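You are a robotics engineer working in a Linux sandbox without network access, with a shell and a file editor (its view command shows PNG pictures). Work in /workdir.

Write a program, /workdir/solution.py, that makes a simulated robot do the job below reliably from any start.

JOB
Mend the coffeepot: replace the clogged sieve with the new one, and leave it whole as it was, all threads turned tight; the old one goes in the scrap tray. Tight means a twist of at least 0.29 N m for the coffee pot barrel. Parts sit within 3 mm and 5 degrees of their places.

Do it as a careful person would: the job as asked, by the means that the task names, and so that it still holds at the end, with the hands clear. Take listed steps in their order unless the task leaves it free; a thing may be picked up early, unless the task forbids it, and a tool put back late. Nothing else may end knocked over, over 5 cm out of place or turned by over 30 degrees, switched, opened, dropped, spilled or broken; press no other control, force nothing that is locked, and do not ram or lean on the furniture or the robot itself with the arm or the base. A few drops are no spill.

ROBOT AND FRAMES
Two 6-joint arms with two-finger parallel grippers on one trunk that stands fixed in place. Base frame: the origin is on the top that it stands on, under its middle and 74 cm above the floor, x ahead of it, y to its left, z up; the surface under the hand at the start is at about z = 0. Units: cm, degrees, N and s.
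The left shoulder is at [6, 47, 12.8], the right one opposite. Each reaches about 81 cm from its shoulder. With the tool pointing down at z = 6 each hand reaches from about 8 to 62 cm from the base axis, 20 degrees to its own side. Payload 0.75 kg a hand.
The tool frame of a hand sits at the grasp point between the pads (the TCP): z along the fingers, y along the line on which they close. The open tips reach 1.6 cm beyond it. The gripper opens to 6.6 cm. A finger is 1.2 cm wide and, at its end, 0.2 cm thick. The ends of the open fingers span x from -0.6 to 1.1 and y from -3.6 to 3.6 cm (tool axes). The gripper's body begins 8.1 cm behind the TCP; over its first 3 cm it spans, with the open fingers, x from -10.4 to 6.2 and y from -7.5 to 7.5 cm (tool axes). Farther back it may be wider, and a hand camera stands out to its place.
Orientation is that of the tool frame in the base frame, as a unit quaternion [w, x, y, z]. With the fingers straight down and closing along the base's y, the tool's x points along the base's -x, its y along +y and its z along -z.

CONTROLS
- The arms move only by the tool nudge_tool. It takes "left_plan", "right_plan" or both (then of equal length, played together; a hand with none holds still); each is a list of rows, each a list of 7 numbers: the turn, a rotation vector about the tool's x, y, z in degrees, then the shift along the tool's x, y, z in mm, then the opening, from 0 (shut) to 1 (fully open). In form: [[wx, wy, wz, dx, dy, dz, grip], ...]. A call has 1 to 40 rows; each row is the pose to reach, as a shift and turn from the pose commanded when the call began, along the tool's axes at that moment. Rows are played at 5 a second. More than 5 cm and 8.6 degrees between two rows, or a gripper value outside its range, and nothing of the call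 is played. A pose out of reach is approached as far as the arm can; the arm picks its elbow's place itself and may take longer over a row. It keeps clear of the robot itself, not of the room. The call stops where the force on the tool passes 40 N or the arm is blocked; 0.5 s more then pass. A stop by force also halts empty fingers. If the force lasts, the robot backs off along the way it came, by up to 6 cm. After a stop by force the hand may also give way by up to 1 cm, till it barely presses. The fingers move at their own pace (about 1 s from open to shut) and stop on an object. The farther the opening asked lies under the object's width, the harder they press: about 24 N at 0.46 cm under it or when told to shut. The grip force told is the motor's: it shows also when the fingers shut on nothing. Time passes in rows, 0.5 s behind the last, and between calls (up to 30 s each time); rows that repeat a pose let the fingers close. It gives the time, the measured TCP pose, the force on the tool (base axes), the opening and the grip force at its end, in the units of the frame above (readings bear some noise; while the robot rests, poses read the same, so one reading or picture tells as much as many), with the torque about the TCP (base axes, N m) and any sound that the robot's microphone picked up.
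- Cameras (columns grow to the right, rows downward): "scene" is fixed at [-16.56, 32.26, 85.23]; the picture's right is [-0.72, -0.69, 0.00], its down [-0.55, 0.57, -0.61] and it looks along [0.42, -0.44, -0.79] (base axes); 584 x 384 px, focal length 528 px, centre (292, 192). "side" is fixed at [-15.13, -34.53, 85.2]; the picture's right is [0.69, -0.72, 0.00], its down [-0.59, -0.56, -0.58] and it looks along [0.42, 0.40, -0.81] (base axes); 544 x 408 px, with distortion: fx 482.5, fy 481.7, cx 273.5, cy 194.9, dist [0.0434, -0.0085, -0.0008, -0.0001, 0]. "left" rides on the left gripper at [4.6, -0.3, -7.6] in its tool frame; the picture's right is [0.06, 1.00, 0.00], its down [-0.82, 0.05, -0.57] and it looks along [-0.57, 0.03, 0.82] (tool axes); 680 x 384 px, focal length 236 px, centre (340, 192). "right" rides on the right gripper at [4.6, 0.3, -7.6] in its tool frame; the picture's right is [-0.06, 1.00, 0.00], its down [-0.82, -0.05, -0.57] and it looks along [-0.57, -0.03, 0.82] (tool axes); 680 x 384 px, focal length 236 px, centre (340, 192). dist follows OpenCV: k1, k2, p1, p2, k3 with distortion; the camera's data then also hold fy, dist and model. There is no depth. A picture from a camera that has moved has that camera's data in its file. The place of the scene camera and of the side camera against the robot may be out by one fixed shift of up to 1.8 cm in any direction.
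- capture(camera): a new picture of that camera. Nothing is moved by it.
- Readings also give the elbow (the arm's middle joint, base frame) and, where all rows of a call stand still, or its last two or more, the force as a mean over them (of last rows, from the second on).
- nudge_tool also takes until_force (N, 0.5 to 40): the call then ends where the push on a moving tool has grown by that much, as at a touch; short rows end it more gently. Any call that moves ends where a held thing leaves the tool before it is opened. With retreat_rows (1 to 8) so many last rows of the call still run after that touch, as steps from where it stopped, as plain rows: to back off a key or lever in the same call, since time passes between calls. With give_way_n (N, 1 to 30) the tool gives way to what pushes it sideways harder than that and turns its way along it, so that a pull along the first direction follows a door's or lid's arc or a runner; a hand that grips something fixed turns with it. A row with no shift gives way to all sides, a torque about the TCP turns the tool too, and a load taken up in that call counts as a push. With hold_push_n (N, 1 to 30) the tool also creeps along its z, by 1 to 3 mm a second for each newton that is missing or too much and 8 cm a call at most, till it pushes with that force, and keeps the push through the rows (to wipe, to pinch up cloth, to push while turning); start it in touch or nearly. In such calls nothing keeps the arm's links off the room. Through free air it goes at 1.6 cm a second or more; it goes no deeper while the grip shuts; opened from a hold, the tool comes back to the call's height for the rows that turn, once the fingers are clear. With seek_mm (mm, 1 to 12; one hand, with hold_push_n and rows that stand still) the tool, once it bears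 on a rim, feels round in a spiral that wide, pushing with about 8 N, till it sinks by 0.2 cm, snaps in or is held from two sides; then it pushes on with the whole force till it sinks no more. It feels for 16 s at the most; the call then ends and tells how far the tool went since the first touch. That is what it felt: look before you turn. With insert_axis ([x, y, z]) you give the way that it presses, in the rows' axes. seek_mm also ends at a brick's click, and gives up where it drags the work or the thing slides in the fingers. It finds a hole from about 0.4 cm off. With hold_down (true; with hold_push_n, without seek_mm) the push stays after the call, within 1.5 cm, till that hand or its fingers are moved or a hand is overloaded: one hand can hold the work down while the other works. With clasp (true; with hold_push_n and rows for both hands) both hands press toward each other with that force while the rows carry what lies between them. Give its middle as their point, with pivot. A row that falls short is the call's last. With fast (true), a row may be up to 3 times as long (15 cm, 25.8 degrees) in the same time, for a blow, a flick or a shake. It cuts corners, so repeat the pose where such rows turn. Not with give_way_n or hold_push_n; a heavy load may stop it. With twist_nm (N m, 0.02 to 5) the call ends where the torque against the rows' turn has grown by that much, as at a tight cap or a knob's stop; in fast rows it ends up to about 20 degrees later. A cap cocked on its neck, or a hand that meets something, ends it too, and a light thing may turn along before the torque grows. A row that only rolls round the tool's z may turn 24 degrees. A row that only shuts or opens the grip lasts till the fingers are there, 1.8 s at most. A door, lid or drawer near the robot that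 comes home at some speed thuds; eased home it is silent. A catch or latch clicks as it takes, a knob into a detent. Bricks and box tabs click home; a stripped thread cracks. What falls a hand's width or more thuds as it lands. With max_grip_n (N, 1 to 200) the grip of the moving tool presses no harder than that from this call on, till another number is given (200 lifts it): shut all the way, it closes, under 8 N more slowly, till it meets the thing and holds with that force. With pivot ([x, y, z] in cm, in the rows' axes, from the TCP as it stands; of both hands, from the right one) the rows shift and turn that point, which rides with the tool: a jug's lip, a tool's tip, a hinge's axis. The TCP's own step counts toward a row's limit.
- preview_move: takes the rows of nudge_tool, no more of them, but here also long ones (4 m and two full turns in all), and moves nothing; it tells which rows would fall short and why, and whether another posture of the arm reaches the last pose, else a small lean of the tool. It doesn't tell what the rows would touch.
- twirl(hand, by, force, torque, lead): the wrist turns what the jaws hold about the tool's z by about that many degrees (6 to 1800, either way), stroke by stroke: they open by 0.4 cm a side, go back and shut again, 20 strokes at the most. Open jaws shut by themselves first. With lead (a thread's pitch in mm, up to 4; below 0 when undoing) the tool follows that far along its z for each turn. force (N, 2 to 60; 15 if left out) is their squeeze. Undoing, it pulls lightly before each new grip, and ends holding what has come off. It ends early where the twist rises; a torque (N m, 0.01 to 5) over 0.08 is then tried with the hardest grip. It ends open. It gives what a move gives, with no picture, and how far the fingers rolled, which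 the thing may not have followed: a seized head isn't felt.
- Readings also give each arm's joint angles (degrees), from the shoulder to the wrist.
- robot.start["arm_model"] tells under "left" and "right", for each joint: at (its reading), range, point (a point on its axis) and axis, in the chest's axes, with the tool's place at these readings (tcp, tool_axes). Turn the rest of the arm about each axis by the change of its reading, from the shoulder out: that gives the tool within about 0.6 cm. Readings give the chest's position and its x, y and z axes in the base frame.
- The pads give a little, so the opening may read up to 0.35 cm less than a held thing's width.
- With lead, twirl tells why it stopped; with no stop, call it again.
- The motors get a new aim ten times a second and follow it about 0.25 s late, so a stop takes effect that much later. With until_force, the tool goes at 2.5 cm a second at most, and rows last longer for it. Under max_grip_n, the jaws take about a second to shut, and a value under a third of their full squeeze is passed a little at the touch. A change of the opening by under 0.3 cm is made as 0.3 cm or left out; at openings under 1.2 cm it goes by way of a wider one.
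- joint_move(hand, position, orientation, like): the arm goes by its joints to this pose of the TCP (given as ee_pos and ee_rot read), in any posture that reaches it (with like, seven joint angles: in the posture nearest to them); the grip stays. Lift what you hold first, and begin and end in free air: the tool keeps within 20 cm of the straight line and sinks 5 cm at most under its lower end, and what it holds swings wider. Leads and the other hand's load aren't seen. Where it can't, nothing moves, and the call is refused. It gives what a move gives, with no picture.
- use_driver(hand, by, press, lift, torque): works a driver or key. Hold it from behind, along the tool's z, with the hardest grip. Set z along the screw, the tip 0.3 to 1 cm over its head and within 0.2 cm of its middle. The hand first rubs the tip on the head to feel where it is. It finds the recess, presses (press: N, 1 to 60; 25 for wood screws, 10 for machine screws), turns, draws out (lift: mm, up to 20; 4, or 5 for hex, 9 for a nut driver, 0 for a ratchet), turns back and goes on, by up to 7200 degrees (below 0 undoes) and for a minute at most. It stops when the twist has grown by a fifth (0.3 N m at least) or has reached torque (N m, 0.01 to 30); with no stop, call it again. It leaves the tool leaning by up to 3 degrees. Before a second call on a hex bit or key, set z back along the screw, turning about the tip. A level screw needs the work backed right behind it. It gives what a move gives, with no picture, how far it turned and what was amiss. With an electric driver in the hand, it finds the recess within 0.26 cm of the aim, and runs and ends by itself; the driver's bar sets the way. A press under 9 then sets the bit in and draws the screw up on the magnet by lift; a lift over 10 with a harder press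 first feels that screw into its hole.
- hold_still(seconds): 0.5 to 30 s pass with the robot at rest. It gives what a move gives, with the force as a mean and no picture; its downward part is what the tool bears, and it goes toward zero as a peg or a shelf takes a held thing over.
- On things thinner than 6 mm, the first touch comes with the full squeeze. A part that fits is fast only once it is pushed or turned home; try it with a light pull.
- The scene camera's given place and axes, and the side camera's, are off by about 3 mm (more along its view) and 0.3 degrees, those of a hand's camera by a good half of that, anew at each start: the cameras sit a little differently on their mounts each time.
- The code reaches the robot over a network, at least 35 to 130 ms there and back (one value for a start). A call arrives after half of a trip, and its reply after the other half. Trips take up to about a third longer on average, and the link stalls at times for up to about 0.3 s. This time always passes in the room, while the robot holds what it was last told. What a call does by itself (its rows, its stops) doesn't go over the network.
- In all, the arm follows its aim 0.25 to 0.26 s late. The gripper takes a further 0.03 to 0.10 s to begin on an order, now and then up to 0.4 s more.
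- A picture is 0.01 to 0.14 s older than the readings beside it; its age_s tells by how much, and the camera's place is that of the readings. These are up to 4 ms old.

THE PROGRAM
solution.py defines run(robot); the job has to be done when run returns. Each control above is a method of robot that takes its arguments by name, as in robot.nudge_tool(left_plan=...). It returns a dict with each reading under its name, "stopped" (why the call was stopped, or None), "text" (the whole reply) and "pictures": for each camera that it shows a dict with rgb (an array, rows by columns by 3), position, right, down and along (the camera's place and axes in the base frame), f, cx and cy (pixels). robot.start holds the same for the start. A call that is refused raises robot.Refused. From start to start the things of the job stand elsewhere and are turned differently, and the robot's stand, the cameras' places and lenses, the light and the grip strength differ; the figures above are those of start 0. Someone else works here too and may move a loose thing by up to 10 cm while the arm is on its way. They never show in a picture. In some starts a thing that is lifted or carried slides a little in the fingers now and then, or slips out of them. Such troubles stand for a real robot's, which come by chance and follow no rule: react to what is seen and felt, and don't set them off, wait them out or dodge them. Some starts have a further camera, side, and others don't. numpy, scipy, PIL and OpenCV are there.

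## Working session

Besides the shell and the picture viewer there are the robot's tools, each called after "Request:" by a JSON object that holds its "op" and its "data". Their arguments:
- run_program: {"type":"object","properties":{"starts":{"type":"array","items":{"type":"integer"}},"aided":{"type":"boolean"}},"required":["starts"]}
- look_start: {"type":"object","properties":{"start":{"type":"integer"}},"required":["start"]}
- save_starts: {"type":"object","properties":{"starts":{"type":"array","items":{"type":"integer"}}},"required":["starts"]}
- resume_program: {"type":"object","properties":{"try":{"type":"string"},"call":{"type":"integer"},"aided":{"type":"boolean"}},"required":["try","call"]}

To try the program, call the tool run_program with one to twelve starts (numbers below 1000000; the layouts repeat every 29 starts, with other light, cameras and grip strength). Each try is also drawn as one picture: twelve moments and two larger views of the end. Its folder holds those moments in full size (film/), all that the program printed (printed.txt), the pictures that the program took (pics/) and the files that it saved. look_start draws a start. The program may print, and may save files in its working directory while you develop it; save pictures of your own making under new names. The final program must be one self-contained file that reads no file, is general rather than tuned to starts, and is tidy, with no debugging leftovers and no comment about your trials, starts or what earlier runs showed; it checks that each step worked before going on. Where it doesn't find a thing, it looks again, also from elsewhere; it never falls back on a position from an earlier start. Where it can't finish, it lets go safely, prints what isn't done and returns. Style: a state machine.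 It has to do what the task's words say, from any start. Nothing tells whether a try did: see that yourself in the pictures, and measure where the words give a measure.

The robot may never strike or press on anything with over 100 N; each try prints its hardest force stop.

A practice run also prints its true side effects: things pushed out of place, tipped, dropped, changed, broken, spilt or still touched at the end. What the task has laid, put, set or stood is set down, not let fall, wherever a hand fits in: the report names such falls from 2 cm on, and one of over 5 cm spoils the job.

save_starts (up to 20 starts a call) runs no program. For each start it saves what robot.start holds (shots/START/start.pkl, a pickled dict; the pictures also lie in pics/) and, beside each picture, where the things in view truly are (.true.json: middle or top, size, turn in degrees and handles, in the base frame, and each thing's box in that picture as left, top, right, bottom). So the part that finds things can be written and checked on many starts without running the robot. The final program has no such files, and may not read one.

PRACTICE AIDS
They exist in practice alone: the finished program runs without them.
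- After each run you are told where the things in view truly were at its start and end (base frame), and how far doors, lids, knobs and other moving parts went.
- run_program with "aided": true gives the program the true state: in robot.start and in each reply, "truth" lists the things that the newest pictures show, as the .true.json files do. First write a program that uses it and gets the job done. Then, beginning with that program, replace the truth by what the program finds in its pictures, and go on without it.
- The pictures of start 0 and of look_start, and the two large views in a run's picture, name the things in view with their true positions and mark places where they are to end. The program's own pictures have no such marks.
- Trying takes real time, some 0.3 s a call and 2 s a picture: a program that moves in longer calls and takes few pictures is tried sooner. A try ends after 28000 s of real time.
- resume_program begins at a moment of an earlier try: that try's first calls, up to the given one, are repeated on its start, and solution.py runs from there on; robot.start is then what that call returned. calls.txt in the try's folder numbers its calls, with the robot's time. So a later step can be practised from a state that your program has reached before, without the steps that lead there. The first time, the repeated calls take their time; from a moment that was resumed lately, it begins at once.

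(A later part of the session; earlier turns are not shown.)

View /workdir/runs/021_start0/film.png

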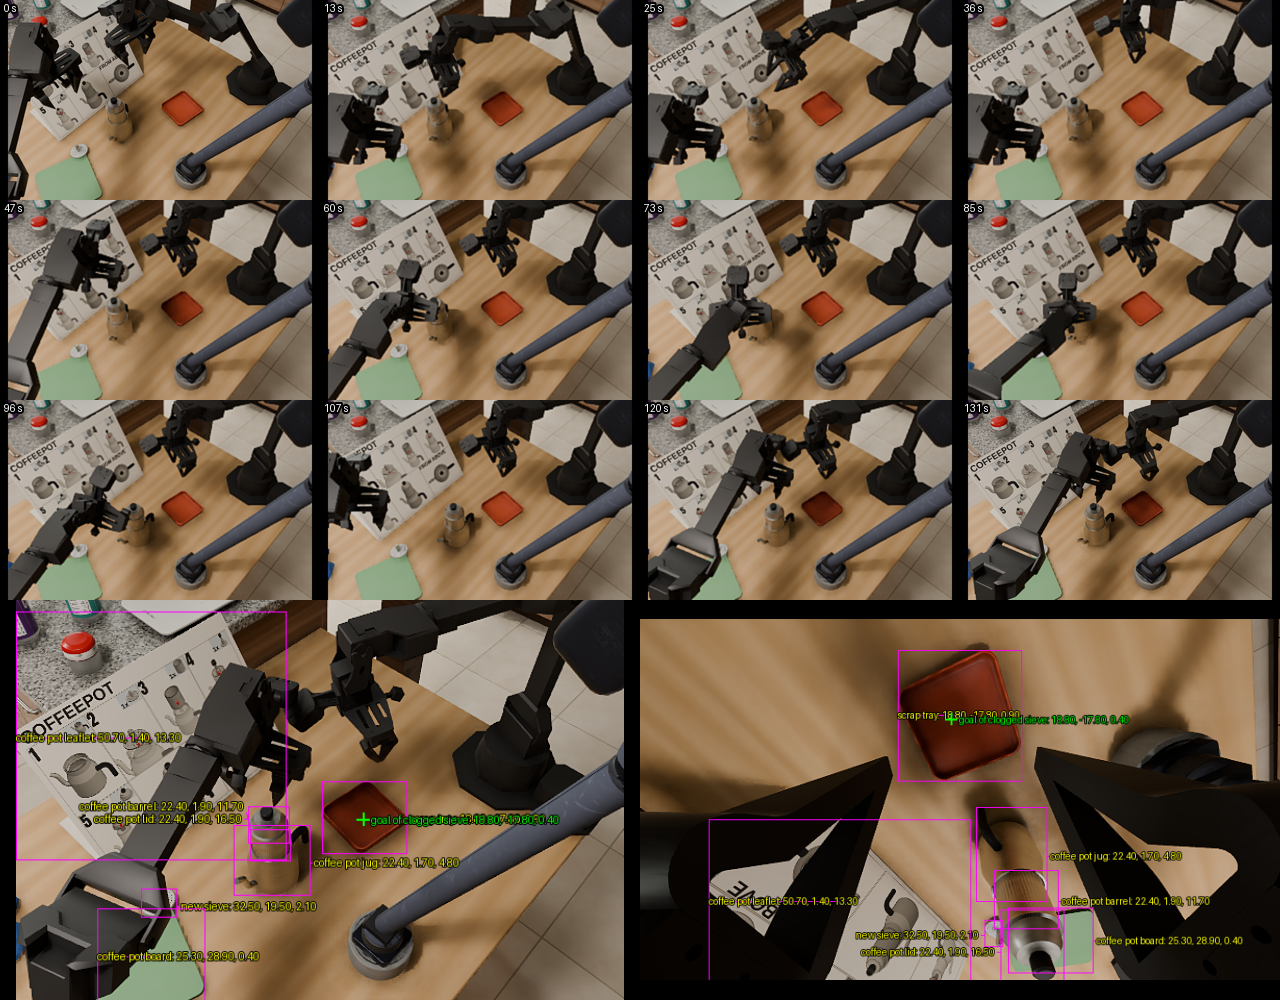

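```bash
cd /workdir && wc -l src/* dev/* && cat src/00_head.py src/10_shapes.py
```

```text
   62 src/00_head.py
  140 src/10_shapes.py
  208 src/20_vision.py
  228 src/30_arm.py
  461 src/40_job.py
  111 dev/base.py
   35 dev/base0.py
   31 dev/e1.py
   17 dev/e2.py
   22 dev/e3.py
   13 dev/e4.py
   13 dev/e5.py
   14 dev/e6.py
   15 dev/e7.py
   27 dev/e8.py
   17 dev/e9.py
   52 dev/log.py
   15 dev/main.py
 1481 total
import cv2
import numpy as np
from scipy.optimize import least_squares
from scipy.spatial.transform import Rotation

UP = np.array([0.0, 0.0, 1.0])
DOWN = np.diag([-1.0, 1.0, -1.0])


# ---------------------------------------------------------------- geometry

def unit(v):
    return v / np.linalg.norm(v, axis=-1, keepdims=True)


def turn(rotvec):
    return Rotation.from_rotvec(rotvec, degrees=True).as_matrix()


def rotvec(matrix):
    return Rotation.from_matrix(matrix).as_rotvec(degrees=True)


def from_quat(q):
    return Rotation.from_quat([q[1], q[2], q[3], q[0]]).as_matrix()


def swing(a, b):
    """The smallest rotation that takes direction a to direction b."""
    axis = np.cross(a, b)
    size = np.linalg.norm(axis)
    return turn(axis / max(size, 1e-9) * np.degrees(np.arctan2(size, a @ b)))


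def lean(axis):
    return np.degrees(np.arccos(np.clip(axis[2], -1, 1)))


def heading(degrees):
    return np.array([np.cos(np.radians(degrees)), np.sin(np.radians(degrees)), 0.0])


def bearing(v):
    return np.degrees(np.arctan2(v[1], v[0]))


def wrap(degrees):
    return (degrees + 180) % 360 - 180


def flat(v):
    return np.array([v[0], v[1], 0.0])


def gap(a, b):
    return np.hypot(a[0] - b[0], a[1] - b[1])


def tool_axes(yaw, pitch=0.0):
    """Fingers down, camera looking toward `yaw`, fingers raised that way by `pitch`."""
    return turn([0, 0, yaw]) @ turn([0, -pitch, 0]) @ DOWN


# ---------------------------------------------------------------- the parts

# Kinds of edge, going outward: weights on the step in brightness, in greyness and on their sizes.
# Level metal mirrors the grey ceiling, upright metal the wooden table; knobs are black.
GREY_IN = (0, -1, 0.25, 0)
GREY_OUT = (0, 1, 0.25, 0)
DARK_IN = (0.6, 0, 0, 0)
ANY_EDGE = (0, 0, 0.5, 0.5)


class Outline:
    """The edges of a shape that a camera sees, as points about the shape's foot."""

    def __init__(self, points, outward, tangents, kinds):
        self.points, self.outward, self.tangents = points, outward, tangents
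        self.kinds = np.array(kinds, np.float32)

    def normals(self, view, foot):
        pixels = view.project(foot + self.points)
        along = unit(view.project(foot + self.points + 0.01 * self.tangents) - pixels + 1e-9)
        normals = along[:, ::-1] * [1, -1]
        out = view.project(foot + self.points + 0.01 * self.outward) - pixels
        return pixels, normals * np.sign((normals * out).sum(1))[:, None]


class Turned:
    """A round part, heights from its foot: edge rings, upright walls, and what blocks the view."""

    def __init__(self, rings=(), walls=(), solids=(), pivot=0.0):
        self.rings, self.walls, self.solids = list(rings), list(walls), list(solids)
        self.pivot = pivot

    def topped(self, other, z):
        return Turned(self.rings + [(r, h + z, kind) for r, h, kind in other.rings],
                      self.walls + [(r, a + z, b + z, kind) for r, a, b, kind in other.walls],
                      self.solids + [(a, b, h + z) for a, b, h in other.solids], other.pivot + z)

    def shows(self, points, eye):
        seen = np.ones(len(points), bool)
        radius = np.hypot(points[:, 0], points[:, 1])
        for inner, outer, z in self.solids:
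            share = (z - points[:, 2]) / (eye[2] - points[:, 2])
            crossing = np.linalg.norm((points + (eye - points) * share[:, None])[:, :2], axis=1)
            clear = np.where(radius < inner + 0.01, crossing < inner - 0.05, crossing > outer + 0.05)
            seen &= clear | (share < 0.004) | (share > 1)
        return seen

    def outline(self, foot, axis, eye, count):
        frame = swing(UP, axis)
        eye = (eye - foot) @ frame
        points, outward, tangents, kinds = [], [], [], []
        for r, z, kind in self.rings:
            angles = np.linspace(0, 2 * np.pi, max(8, int(count * min(1, r / 2))), endpoint=False)
            radial = np.c_[np.cos(angles), np.sin(angles), 0 * angles]
            points.append(radial * r + UP * z)
            outward.append(radial)
            tangents.append(np.cross(UP, radial))
            kinds += [kind] * len(angles)
        for r, low, high, kind in self.walls:
            spread = np.degrees(np.arccos(min(1, r / max(np.hypot(*eye[:2]), 1e-3))))
            heights = np.linspace(low, high, max(2, int(count * (high - low) / 25)))
            for side in (-1, 1) if spread > 10 else ():
                radial = heading(bearing(eye) + side * spread)
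                points.append(radial * r + UP * heights[:, None])
                outward.append(np.tile(radial, (len(heights), 1)))
                tangents.append(np.tile(UP, (len(heights), 1)))
                kinds += [kind] * len(heights)
        seen = self.shows(np.vstack(points), eye)
        return Outline(*(np.vstack(part)[seen] @ frame.T for part in (points, outward, tangents)),
                       np.array(kinds)[seen])


def along_path(corners, spacing):
    """Evenly spaced points on a broken line, with its direction at each."""
    points, tangents = [], []
    for a, b in zip(corners, corners[1:]):
        count = max(1, round(np.linalg.norm(b - a) / spacing))
        points.append(a + (b - a) * (np.arange(count)[:, None] + 0.5) / count)
        tangents.append(np.tile(unit(b - a), (count, 1)))
    return np.vstack(points), np.vstack(tangents)


class Fingertips:
    """The dark ends of both fingers in the tool frame."""

    EDGE = np.array([[-0.58, 0.0, -1.1], [-0.12, 0.0, 1.55], [0.87, 0.0, 1.55], [1.37, 1.31, -1.1]])
    pivot = 0.0

    def __init__(self, width):
        self.edges = [(self.EDGE + [0, width / 2, 0]) * [1, side, 1] for side in (-1, 1)]

    def outline(self, foot, axis, eye, count):
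        points, tangents, outward = [], [], []
        for edge in self.edges:
            on_edge, directions = along_path(edge, 8 / count)
            across = np.cross(directions, unit(on_edge - eye))
            points.append(on_edge)
            tangents.append(directions)
            outward.append(across * np.sign(((on_edge - edge.mean(0)) * across).sum(1))[:, None])
        points = np.vstack(points)
        return Outline(points, np.vstack(outward), np.vstack(tangents), [DARK_IN] * len(points))


class Handle:
    """The pot's black handle, a bent tube, when it points toward `yaw`."""

    PATH = np.array([[4.6, 0, 6.1], [6.3, 0, 6.55], [7.2, 0, 6.2], [7.7, 0, 5.3], [7.7, 0, 2.3]])
    RADIUS = 0.62
    BODY = Turned(solids=[(-1, 4.3, z) for z in (2, 4, 6)] + [(-1, 3.3, z) for z in (8, 10, 12, 14)])
    pivot = 0.0

    def __init__(self, yaw):
        self.path = self.PATH @ turn([0, 0, yaw]).T

    def outline(self, foot, axis, eye, count):
        middle, tangents = (np.tile(part, (2, 1)) for part in along_path(self.path, 8 / count))
        outward = unit(np.cross(tangents, foot + middle - eye))
        outward[:len(middle) // 2] *= -1
        points = middle + outward * self.RADIUS
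        seen = self.BODY.shows(points, eye - foot)
        return Outline(points[seen], outward[seen], tangents[seen], [DARK_IN] * seen.sum())


LID = Turned(rings=[(3.1, 0.82, GREY_IN), (2.75, 0.99, GREY_OUT), (2.0, 2.78, GREY_IN), (1.0, 4.17, DARK_IN)],
             solids=[(-1, 3.1, 0.82), (-1, 2.4, 1.9), (-1, 2.0, 2.78), (-1, 1.0, 3.5), (-1, 1.0, 4.17)], pivot=2.0)
BARREL = Turned(rings=[(3.0, 6.2, GREY_IN), (2.75, 6.2, DARK_IN)],
                solids=[(2.75, 3.0, z) for z in (2, 4, 6.2)], pivot=6.2)
JUG = Turned(rings=[(3.42, 9.5, GREY_IN), (3.17, 9.5, DARK_IN)], solids=[(3.17, 3.42, 9.5)], pivot=9.5)
TAMPER = Turned(rings=[(2.6, 0.3, GREY_IN), (0.95, 7.75, DARK_IN)],
                solids=[(-1, 0.95, z) for z in (1, 2, 3, 4, 5, 6, 7, 7.75)], pivot=3.0)
SIEVE = Turned(rings=[(2.95, 0.3, GREY_IN), (0.5, 3.1, ANY_EDGE)], walls=[(0.5, 0.6, 2.9, ANY_EDGE)],
               solids=[(-1, 0.5, z) for z in (1, 2, 3.1)], pivot=0.3)
LONE_BARREL = Turned(BARREL.rings + [(3.0, 0.0, ANY_EDGE)], [(3.0, 0.3, 5.5, ANY_EDGE)],
                     [(2.75, 3.0, z) for z in (1, 2, 4, 6.2)], pivot=6.2)
OPEN_POT = JUG.topped(BARREL, 8.6)
WHOLE_POT = OPEN_POT.topped(LID, 14.2)
BOARD_TOP = 0.8
TRAY_FLOOR = 0.4
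```

```bash
cd /workdir && cat src/20_vision.py
```

```text
# ---------------------------------------------------------------- vision

class View:
    """A picture with the place of its camera, as brightness and greyness channels."""

    def __init__(self, picture, origin, axes):
        self.rgb = picture["rgb"]
        self.origin, self.axes = origin, axes
        self.f = picture["f"]
        self.centre = np.array([picture["cx"], picture["cy"]]) - 0.5
        log = np.log(cv2.GaussianBlur(self.rgb.astype(np.float32), (0, 0), 0.7) + 15)
        self.log = log
        self.channels = np.dstack([log.mean(2), log @ np.float32([-0.25, -1.5, 1.75])])
        self.free = np.zeros(self.rgb.shape[:2], np.uint8)
        self.free[3:-3, 3:-3] = 1
        self.slopes = {}

    def project(self, points):
        local = (points - self.origin) @ self.axes
        return local[..., :2] / np.maximum(local[..., 2:], 0.5) * self.f + self.centre

    def on_level(self, pixels, z):
        rays = np.c_[(pixels - self.centre) / self.f, np.ones(len(pixels))] @ self.axes.T
        return self.origin + rays * ((z - self.origin[2]) / np.minimum(rays[:, 2:], -1e-3))

    def hide(self, points, margin=3):
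        hull = cv2.convexHull(np.round(self.project(points)).astype(np.int32))
        cv2.fillConvexPoly(self.free, hull, 0)
        cv2.polylines(self.free, [hull], True, 0, 2 * margin)

    def hide_part(self, shape, foot, axis):
        ring = np.array([heading(angle) for angle in range(0, 360, 20)]) @ swing(UP, axis).T
        self.hide(np.vstack([foot + axis * z + ring * r for r, z, _ in shape.rings]), 2)

    def index(self, pixels):
        height, width = self.free.shape
        return (np.clip(pixels[..., 1] + 0.5, 0, height - 1).astype(int) * width
                + np.clip(pixels[..., 0] + 0.5, 0, width - 1).astype(int))

    def is_free(self, pixels):
        return self.free.ravel()[self.index(pixels)] > 0

    def sample(self, image, pixels):
        return cv2.remap(image, pixels.astype(np.float32), None, cv2.INTER_LINEAR,
                         borderMode=cv2.BORDER_REPLICATE)

    def slope(self, blur):
        """Per pixel: both channels' steps along the columns, then along the rows."""
        if blur not in self.slopes:
            smooth = cv2.GaussianBlur(self.channels, (0, 0), blur)
            rows, columns = np.gradient(smooth, axis=(0, 1))
            self.slopes[blur] = (np.dstack([columns, rows]) * (1 + 1.5 * blur)).reshape(-1, 4)
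        return self.slopes[blur]


def response(steps, kinds):
    """How well outward steps of brightness and greyness suit each kind of edge."""
    bright, grey = steps[..., 0], steps[..., 1]
    return (kinds[..., 0] * bright + kinds[..., 1] * grey
            + kinds[..., 2] * np.abs(bright) + kinds[..., 3] * np.abs(grey))


def rate(view, shape, feet, axis, blur, count=24):
    """Scores many places for a shape at once; they lie within a few cm of each other."""
    middle = feet.mean(0)
    outline = shape.outline(middle, axis, view.origin, count)
    if len(outline.points) < 6:
        return np.zeros(len(feet))
    normals = outline.normals(view, middle)[1].astype(np.float32)
    index = view.index(view.project((feet[:, None] + outline.points).astype(np.float32)))
    slopes = view.slope(blur)[index]
    across = slopes[..., :2] * normals[:, :1] + slopes[..., 2:] * normals[:, 1:]
    along = slopes[..., :2] * normals[:, 1:] - slopes[..., 2:] * normals[:, :1]
    value = response(across, outline.kinds) - 0.7 * response(np.abs(along), np.abs(outline.kinds))
    free = view.free.ravel()[index]
    return (np.tanh(value / 0.15) * free).sum(1) / (0.7 * free.sum(1) + 0.3 * len(normals))


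def grid(middle, reach, step):
    axes = [np.arange(-np.round(r / s), np.round(r / s) + 1) * s for r, s in zip(reach, step)]
    return middle + np.stack(np.meshgrid(*axes), -1).reshape(-1, 3)


class Sighting:
    """Where a shape's foot is, where its axis points and how well its edges were met."""

    def __init__(self, foot, axis, score=0.0, certainty=None):
        self.foot, self.axis, self.score, self.certainty = foot, axis, score, certainty

    def at(self, height):
        return self.foot + self.axis * height


def match_edges(view, outline, foot, width):
    """For each outline point: the offset of the best edge along its normal, and its weight."""
    pixels, normals = outline.normals(view, foot)
    offsets = np.arange(-width - 1.5, width + 1.6, 0.5)
    profile = view.sample(view.channels, pixels[:, None] + normals[:, None] * offsets[:, None])
    value = response(profile[:, 4:] - profile[:, :-4], outline.kinds[:, None])
    offsets = offsets[2:-2]
    best = (value * np.exp(-0.5 * (offsets / width) ** 2))[:, 1:-1].argmax(1) + 1
    before, peak, after = (value[np.arange(len(best)), best + k] for k in (-1, 0, 1))
    shift = np.clip(0.5 * (before - after) / np.minimum(before - 2 * peak + after, -1e-4), -1, 1)
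    free = view.is_free(pixels)
    weight = np.clip((peak - 0.03) / 0.12, 0, 1) * free
    return pixels, normals, offsets[best] + 0.5 * shift, weight, free


def refine(view, shape, foot, axis, sigma_z, sigma_tilt, widths=(3, 2, 1.5, 1.5, 1.5)):
    """Fits a shape to the edges near it; height and tilt are held by the given spreads."""
    prior = 1 / np.array([3.0, 3.0, sigma_z, *[np.radians(sigma_tilt)] * 2]) ** 2
    state = np.zeros(5)
    pivot, first_axis = foot + axis * shape.pivot, axis
    for width in widths:
        outline = shape.outline(foot, axis, view.origin, 96)
        if len(outline.points) < 10:
            return Sighting(foot, axis)
        pixels, normals, offset, weight, free = match_edges(view, outline, foot, width)
        arms = outline.points - axis * shape.pivot
        motions = [np.eye(3)[k] for k in range(3)] + [np.cross(np.eye(3)[k], arms) for k in range(2)]
        slope = np.stack([((view.project(foot + outline.points + 1e-3 * m) - pixels) * normals).sum(1)
                          for m in motions], 1) * 1e3
        step = np.zeros(5)
        for _ in range(4):
            close = 1 / (1 + ((offset - slope @ step) / (0.4 * width)) ** 2)
            certainty = slope.T @ (slope * (weight * close)[:, None])
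            step = np.linalg.solve(certainty + np.diag(prior),
                                   slope.T @ (weight * close * offset) - prior * state)
        state += step
        axis = turn([*np.degrees(state[3:]), 0]) @ first_axis
        foot = pivot + state[:3] - axis * shape.pivot
    score = (weight * close).sum() / (0.7 * free.sum() + 0.3 * len(free))
    return Sighting(foot, axis, score, certainty)


def locate(view, shape, foot, axis=UP, reach=1.5, sigma_z=0.3, sigma_tilt=1.0):
    """Finds a shape within `reach` of where it is thought to be."""
    distance = np.linalg.norm(foot + axis * shape.pivot - view.origin)
    pixel = distance / view.f
    tiles = grid(foot, [reach - 2 if reach > 3 else 0] * 2 + [0], [4, 4, 1])
    span = 2.0 if reach > 3 else reach
    found = []
    for tile in tiles:
        feet = grid(tile, [span, span, 1.5 * sigma_z], [2.5 * pixel, 2.5 * pixel, 10 * pixel])
        scores = rate(view, shape, feet, axis, 1.3)
        for _ in range(2):
            best = scores.argmax()
            found.append((scores[best], feet[best]))
            scores[np.linalg.norm((feet - feet[best])[:, :2], axis=1) < 0.5] = -1
    found.sort(key=lambda item: -item[0])
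    sightings = []
    for _, place in found[:4]:
        feet = grid(place, [4 * pixel, 4 * pixel, 8 * pixel], [pixel, pixel, 4 * pixel])
        place = feet[rate(view, shape, feet, axis, 0.6).argmax()]
        place = place + (view.origin - place) * (foot[2] - place[2]) / (view.origin[2] - place[2]) * (sigma_z < 0.1)
        sightings.append(refine(view, shape, place, axis, sigma_z, sigma_tilt))
    return max(sightings, key=lambda s: s.score)



def handle_scores(view, foot):
    """How well the handle shows for each second degree that it might point to."""
    return np.array([rate(view, Handle(yaw), foot[None], UP, 1.3)[0] for yaw in range(0, 360, 2)])


class Ground:
    """The table seen from above, in cells that are wood, the green board, the red tray or else."""

    CELL = 0.4

    def __init__(self, view, middle, z):
        ticks = np.arange(-65, 66) * self.CELL
        self.cells = np.stack(np.meshgrid(middle[0] + ticks, middle[1] + ticks, [z], indexing="ij"), -1)[:, :, 0]
        pixels = view.project(self.cells)
        colour = view.sample(view.log, pixels)
        self.known = view.is_free(pixels) & ((self.cells - view.origin) @ view.axes[:, 2] > 5)
        red, blue = colour[..., 0] - colour[..., 1], colour[..., 2] - colour[..., 1]
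        woody = self.known & (red > 0.08) & (red < 0.5) & (blue < -0.12)
        if woody.any():
            red, blue = red - np.median(red[woody]), blue - np.median(blue[woody])
        self.wood = self.known & (np.abs(red) < 0.17) & (np.abs(blue) < 0.2)
        self.green = self.known & (red < -0.25) & (blue < 0.25)
        self.red = self.known & (red > 0.35)

    def share(self, mask, kernel):
        return cv2.filter2D(mask.astype(np.float32), -1, kernel / kernel.sum(), borderType=cv2.BORDER_CONSTANT)

    def patch(self, half, yaw=None):
        """A disc, or a square turned by `yaw`, as a kernel."""
        ticks = np.arange(-22, 23) * self.CELL
        points = np.stack(np.meshgrid(ticks, ticks, indexing="ij"), -1)
        if yaw is None:
            return np.float32(np.linalg.norm(points, axis=-1) <= half)
        return np.float32(np.abs(points @ turn([0, 0, yaw])[:2, :2]).max(-1) <= half)

    def tray(self):
        """The middle of the red tray, or None."""
        votes = self.red * 1.0 - 0.6 * (self.known & ~self.red)
        fits = np.max([self.share(votes, self.patch(6.0, yaw)) for yaw in range(0, 90, 10)], axis=0)
        return flat(self.cells[fits >= fits.max() - 0.005].mean(0)) if fits.max() > 0.45 else None

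    def level_spots(self):
        """Places where a part can stand wholly on the board or wholly on the bare table."""
        disc = self.patch(4.0)
        on_board, on_table = self.share(self.green, disc) > 0.985, self.share(self.wood, disc) > 0.985
        return np.r_[self.cells[on_board] * [1, 1, 0] + UP * BOARD_TOP, self.cells[on_table] * [1, 1, 0]]
```

```bash
cd /workdir && cat src/30_arm.py
```

```text
# ---------------------------------------------------------------- the arms

JOINTS = [0, 1, 3, 4, 5, 6]
# Friction lets each joint trail its aim by this much either way; the shoulder also sags (degrees).
BAND = np.array([0.15, 1.1, 0.5, 0.12, 0.22, 0.2])
SAG = np.array([0, -0.45, 0, 0, 0, 0])
OPEN = 6.6
FINGER = np.array([[0.9, 0, 1.6], [-0.15, 0, 1.6], [-1.2, 0, -4.5], [2.0, 0, -4.5], [2.0, 3.2, -4.5], [-1.2, 7, -4.5]])


class Trouble(Exception):
    """A step did not work out."""


class Chain:
    """The kinematics of one arm."""

    def __init__(self, model, chest):
        self.rest = np.array(model["at"])[JOINTS]
        self.limits = np.array(model["range"])[JOINTS]
        self.points = np.array(model["point"])[JOINTS] + chest
        self.axes = unit(np.array(model["axis"])[JOINTS])
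        self.tcp = np.array(model["tcp"]) + chest
        self.tool = Rotation.from_matrix(np.array(model["tool_axes"]).T).as_matrix()
        self.shoulder = self.points[1]

    def pose(self, q):
        """The TCP, the tool's axes, and how both change with each joint."""
        rotation, shift, axes, points = np.eye(3), np.zeros(3), [], []
        for joint, axis, point in zip(turn(self.axes * (q - self.rest)[:, None]), self.axes, self.points):
            axes.append(rotation @ axis)
            points.append(rotation @ point + shift)
            shift = shift + rotation @ (point - joint @ point)
            rotation = rotation @ joint
        p = rotation @ self.tcp + shift
        axes = np.array(axes)
        return p, rotation @ self.tool, np.r_[np.radians(np.cross(axes, p - np.array(points)).T), axes.T]

    def solve(self, p, R, q):
        """The joint angles near q for a pose, or for the nearest that the arm reaches."""
        for _ in range(40):
            here, axes, slope = self.pose(q)
            miss = np.r_[p - here, rotvec(R @ axes.T)]
            if np.abs(miss).max() < 1e-3:
                break
            step = np.linalg.solve(slope.T @ slope + 1e-4 * np.eye(6), slope.T @ miss)
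            q = np.clip(q + step / max(1, np.abs(step).max() / 15), *self.limits.T)
        return q


class Arm:
    """One arm with its camera. p and R are the tool's pose, with the known errors taken out."""

    def __init__(self, robot, side):
        self.robot, self.side = robot, side
        self.chain = Chain(robot.start["arm_model"][side], np.array(robot.start["chest position"]))
        self.arms = [self]
        self.offsets, self.hints = np.zeros(6), []
        self.mount = None
        self.read(robot.start)
        self.aim, self.stuck = self.q + SAG, np.zeros(6)
        self.opening = self.width

    def read(self, reply):
        self.reply = reply
        q = np.array(reply[self.side + "_joint angles"])[JOINTS]
        p, R, slope = self.chain.pose(q)
        miss = np.r_[reply[self.side + "_ee_pos"] - p, rotvec(from_quat(reply[self.side + "_ee_rot"]) @ R.T)]
        weights = 0.035 / np.array([0.01, 0.01, 0.01, 0.04, 0.04, 0.04])
        slope = slope * weights[:, None]
        self.q = q + np.linalg.solve(slope.T @ slope + np.eye(6), slope.T @ (miss * weights))
        self.p, self.R, _ = self.chain.pose(self.q + self.offsets)
        self.width = reply[self.side + "_width"]
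        self.force = np.array(reply[self.side + "_ft_force"])

    def call(self, control, **arguments):
        reply = getattr(self.robot, control)(**arguments)
        for arm in self.arms:
            arm.read(reply)
        return reply

    def forget_aim(self):
        self.aim, self.stuck = self.q + SAG, np.zeros(6)

    def nudge(self, rows, **options):
        plan = [[*map(float, row), min(1.0, self.opening / OPEN)] for row in rows]
        return self.call("nudge_tool", **{self.side + "_plan": plan}, **options)

    def play(self, path, step, pace=5.0, **options):
        """Leads the joints along a path, aiming ahead of each by its friction, in rows of at
        most `step` cm and `pace` degrees. Tells of a stop."""
        first, lag = self.q, self.aim - SAG - self.q
        way, mark, aims = np.zeros(6), first.copy(), [self.aim]
        for q in path:
            moving = np.abs(q - mark) > 0.01
            way[moving], mark[moving] = np.sign(q - mark)[moving], q[moving]
            lag = np.where((way != 0) & (way * lag < 0.85 * BAND), 0.85 * way * BAND, lag)
            aims.append(q + SAG + lag + 0.05 * way * (self.stuck * way > 0))
        motions = np.diff(aims, axis=0) @ self.chain.pose(self.aim)[2].T
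        lengths = np.maximum(np.linalg.norm(motions[:, :3], axis=1) / step,
                             np.linalg.norm(motions[:, 3:], axis=1) / pace)
        marks = np.r_[0, np.cumsum(lengths + 1e-6)]
        shares = np.linspace(0, marks[-1], int(np.ceil(marks[-1])) + 1)[1:]
        aims = np.stack([np.interp(shares, marks, joint) for joint in np.array(aims).T], 1)
        for start in range(0, len(aims), 40):
            origin, axes, _ = self.chain.pose(self.aim)
            poses = [self.chain.pose(aim) for aim in aims[start:start + 40]]
            self.aim = aims[start:start + 40][-1]
            stopped = self.nudge([[*rotvec(axes.T @ R), *(10 * (p - origin) @ axes)] for p, R, _ in poses],
                                 **options)["stopped"]
            if stopped:
                self.forget_aim()
                return stopped
        moved = (self.q - first) * way > np.clip(0.4 * np.abs(path[-1] - first), 0.08, 0.4)
        self.stuck = np.where(moved, 0, way)
        self.aim = np.where(moved, self.q + SAG + way * BAND, self.aim)
        return None

    def route(self, p, R):
        change = rotvec(R @ self.R.T)
        count = int(np.ceil(max(1, np.linalg.norm(p - self.p) / 1.5, np.linalg.norm(change) / 5)))
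        path = [self.q + self.offsets]
        for share in np.arange(1, count + 1) / count:
            path.append(self.chain.solve(self.p + (p - self.p) * share, turn(change * share) @ self.R, path[-1]))
        return np.array(path[1:]) - self.offsets

    def go(self, p, R=None, step=2.0, **options):
        """Moves the tool along a straight line. Tells of a stop."""
        return self.play(self.route(p, self.R if R is None else R), step, **options)

    def correction(self, p, R, slack_z):
        """The joint steps toward a pose; a joint is reversed only where that is worth its backlash."""
        slope = self.chain.pose(self.q + self.offsets)[2]
        weights = 1 / np.array([0.03, 0.03, slack_z, 0.5, 0.5, 1.5])
        slope, miss = slope * weights[:, None], weights * np.r_[p - self.p, rotvec(R @ self.R.T)]
        lag = self.aim - SAG - self.q
        least, best = miss @ miss, None
        for choice in range(1, 64):
            used = (choice >> np.arange(6)) & 1 > 0
            steps = np.zeros(6)
            steps[used] = np.linalg.lstsq(slope[:, used], miss, rcond=None)[0]
            backlash = np.maximum(BAND - np.sign(steps) * lag, 0)[used]
            cost = ((slope @ steps - miss) ** 2).sum() + ((backlash / 0.7) ** 2).sum() + 0.1 * used.sum()
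            if cost < least:
                least, best = cost, steps
        return best

    def trim(self, p, R, slack_z=0.15):
        steps = self.correction(p, R, slack_z)
        if steps is not None:
            self.play([self.q + 0.1 * steps, self.q + steps], 0.5)
        return steps is not None

    def settle(self, p, R, within=0.08, slack_z=0.2):
        """Brings the tool to a pose as exactly as the joints allow."""
        if np.linalg.norm(p - self.p) > 1.5 or np.linalg.norm(rotvec(R @ self.R.T)) > 3:
            self.go(p, R, 1.0)
        for _ in range(6):
            near = gap(p, self.p) < within and abs(p[2] - self.p[2]) < slack_z + 0.05
            if near and np.linalg.norm(rotvec(R @ self.R.T)[:2]) < 1.2 or not self.trim(p, R, slack_z):
                break

    def roll(self, angle, rise=0.0, pace=15.0, **options):
        """Turns the last joint to `angle` while the tool rises along its own axis."""
        goal = self.chain.solve(self.p - self.R[:, 2] * rise, self.R, self.q + self.offsets) - self.offsets
        goal = np.r_[goal[:5] if rise else self.q[:5], angle]
        return self.play([self.q + (goal - self.q) * share for share in (0.1, 1)], 2.0, pace, **options)

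    def reaches(self, p, R):
        q = self.chain.solve(p, R, self.q + self.offsets)
        here, axes, _ = self.chain.pose(q)
        return np.linalg.norm(here - p) < 0.1 and np.linalg.norm(rotvec(R @ axes.T)) < 0.5 and q[2] > 14

    def outward(self, point):
        """The yaw in which the hand faces away from its shoulder."""
        return bearing(point - self.chain.shoulder)

    def grip(self, opening, **options):
        self.opening = opening
        self.nudge(np.zeros((2, 6)), **options)

    def calibrate_camera(self):
        """Finds how the camera sits on the hand from where it sees the fingertips."""
        self.call("hold_still", seconds=0.5)
        picture = self.robot.capture(camera=self.side)["pictures"][self.side]
        p, R, _ = self.chain.pose(self.q)
        axes = Rotation.from_matrix(np.stack([picture[k] for k in ("right", "down", "along")], 1)).as_matrix()
        view, tips = View(picture, (picture["position"] - p) @ R, R.T @ axes), Fingertips(self.width)
        shifts = grid(np.zeros(3), [0.6, 0.6, 0.6], [0.06, 0.06, 0.15])
        fit = refine(view, tips, shifts[rate(view, tips, shifts, UP, 1.0).argmax()], UP, 1.0, 0.01)
        self.mount = (view.origin - fit.foot * (fit.score > 0.45), view.axes)
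        return fit.score > 0.45

    def look(self):
        self.call("hold_still", seconds=0.5)
        picture = self.robot.capture(camera=self.side)["pictures"][self.side]
        view = View(picture, self.p + self.R @ self.mount[0], self.R @ self.mount[1])
        for side in (-1, 1):
            view.hide(self.p + ((FINGER + [0, self.width / 2, 0]) * [1, side, 1]) @ self.R.T)
        return view

    def learn(self, sighting, shape, landmark):
        """Takes a sighting of a thing that stands upright on the table as a hint of the joints'
        offsets, and returns it as it is with them. Sightings of one landmark share its place."""
        spread = np.linalg.inv(sighting.certainty / 4 + 0.1 * np.eye(5))
        spread += np.diag([0.12, 0.12, 0.15, 0.008, 0.008]) ** 2
        foot, axis = (sighting.foot - self.p) @ self.R, sighting.axis @ self.R
        self.hints.append((self.q, foot + axis * shape.pivot, axis, shape.pivot, np.linalg.inv(spread), landmark))
        landmarks = list(dict.fromkeys(hint[-1] for hint in self.hints))
        state = np.r_[self.offsets, np.zeros(2 * len(landmarks))]
        for attempt in range(4):
            prior = np.r_[np.full(6, 1 / 2.5 ** 2), np.zeros(2 * len(landmarks))]
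            normal, pull = np.diag(prior), -prior * state
            for q, point, direction, height, certainty, name in self.hints:
                p, R, slope = self.chain.pose(q + state[:6])
                arm, up, slot = R @ point, R @ direction, 6 + 2 * landmarks.index(name)
                miss = np.r_[p + arm - [*state[slot:slot + 2], height], -up[1], up[0]]
                rows, spin = np.zeros((5, len(state))), np.radians(slope[3:])
                rows[:, :6] = np.r_[slope[:3] + np.cross(spin.T, arm).T, spin[:2]]
                rows[:2, slot:slot + 2] = -np.eye(2)
                weight = certainty / (1 + (attempt > 0) * (miss @ certainty @ miss) / 10)
                normal, pull = normal + rows.T @ weight @ rows, pull - rows.T @ weight @ miss
            state += np.linalg.solve(normal, pull)
        self.offsets = state[:6]
        self.read(self.reply)
        return Sighting(self.p + self.R @ foot, self.R @ axis, sighting.score, sighting.certainty)
```

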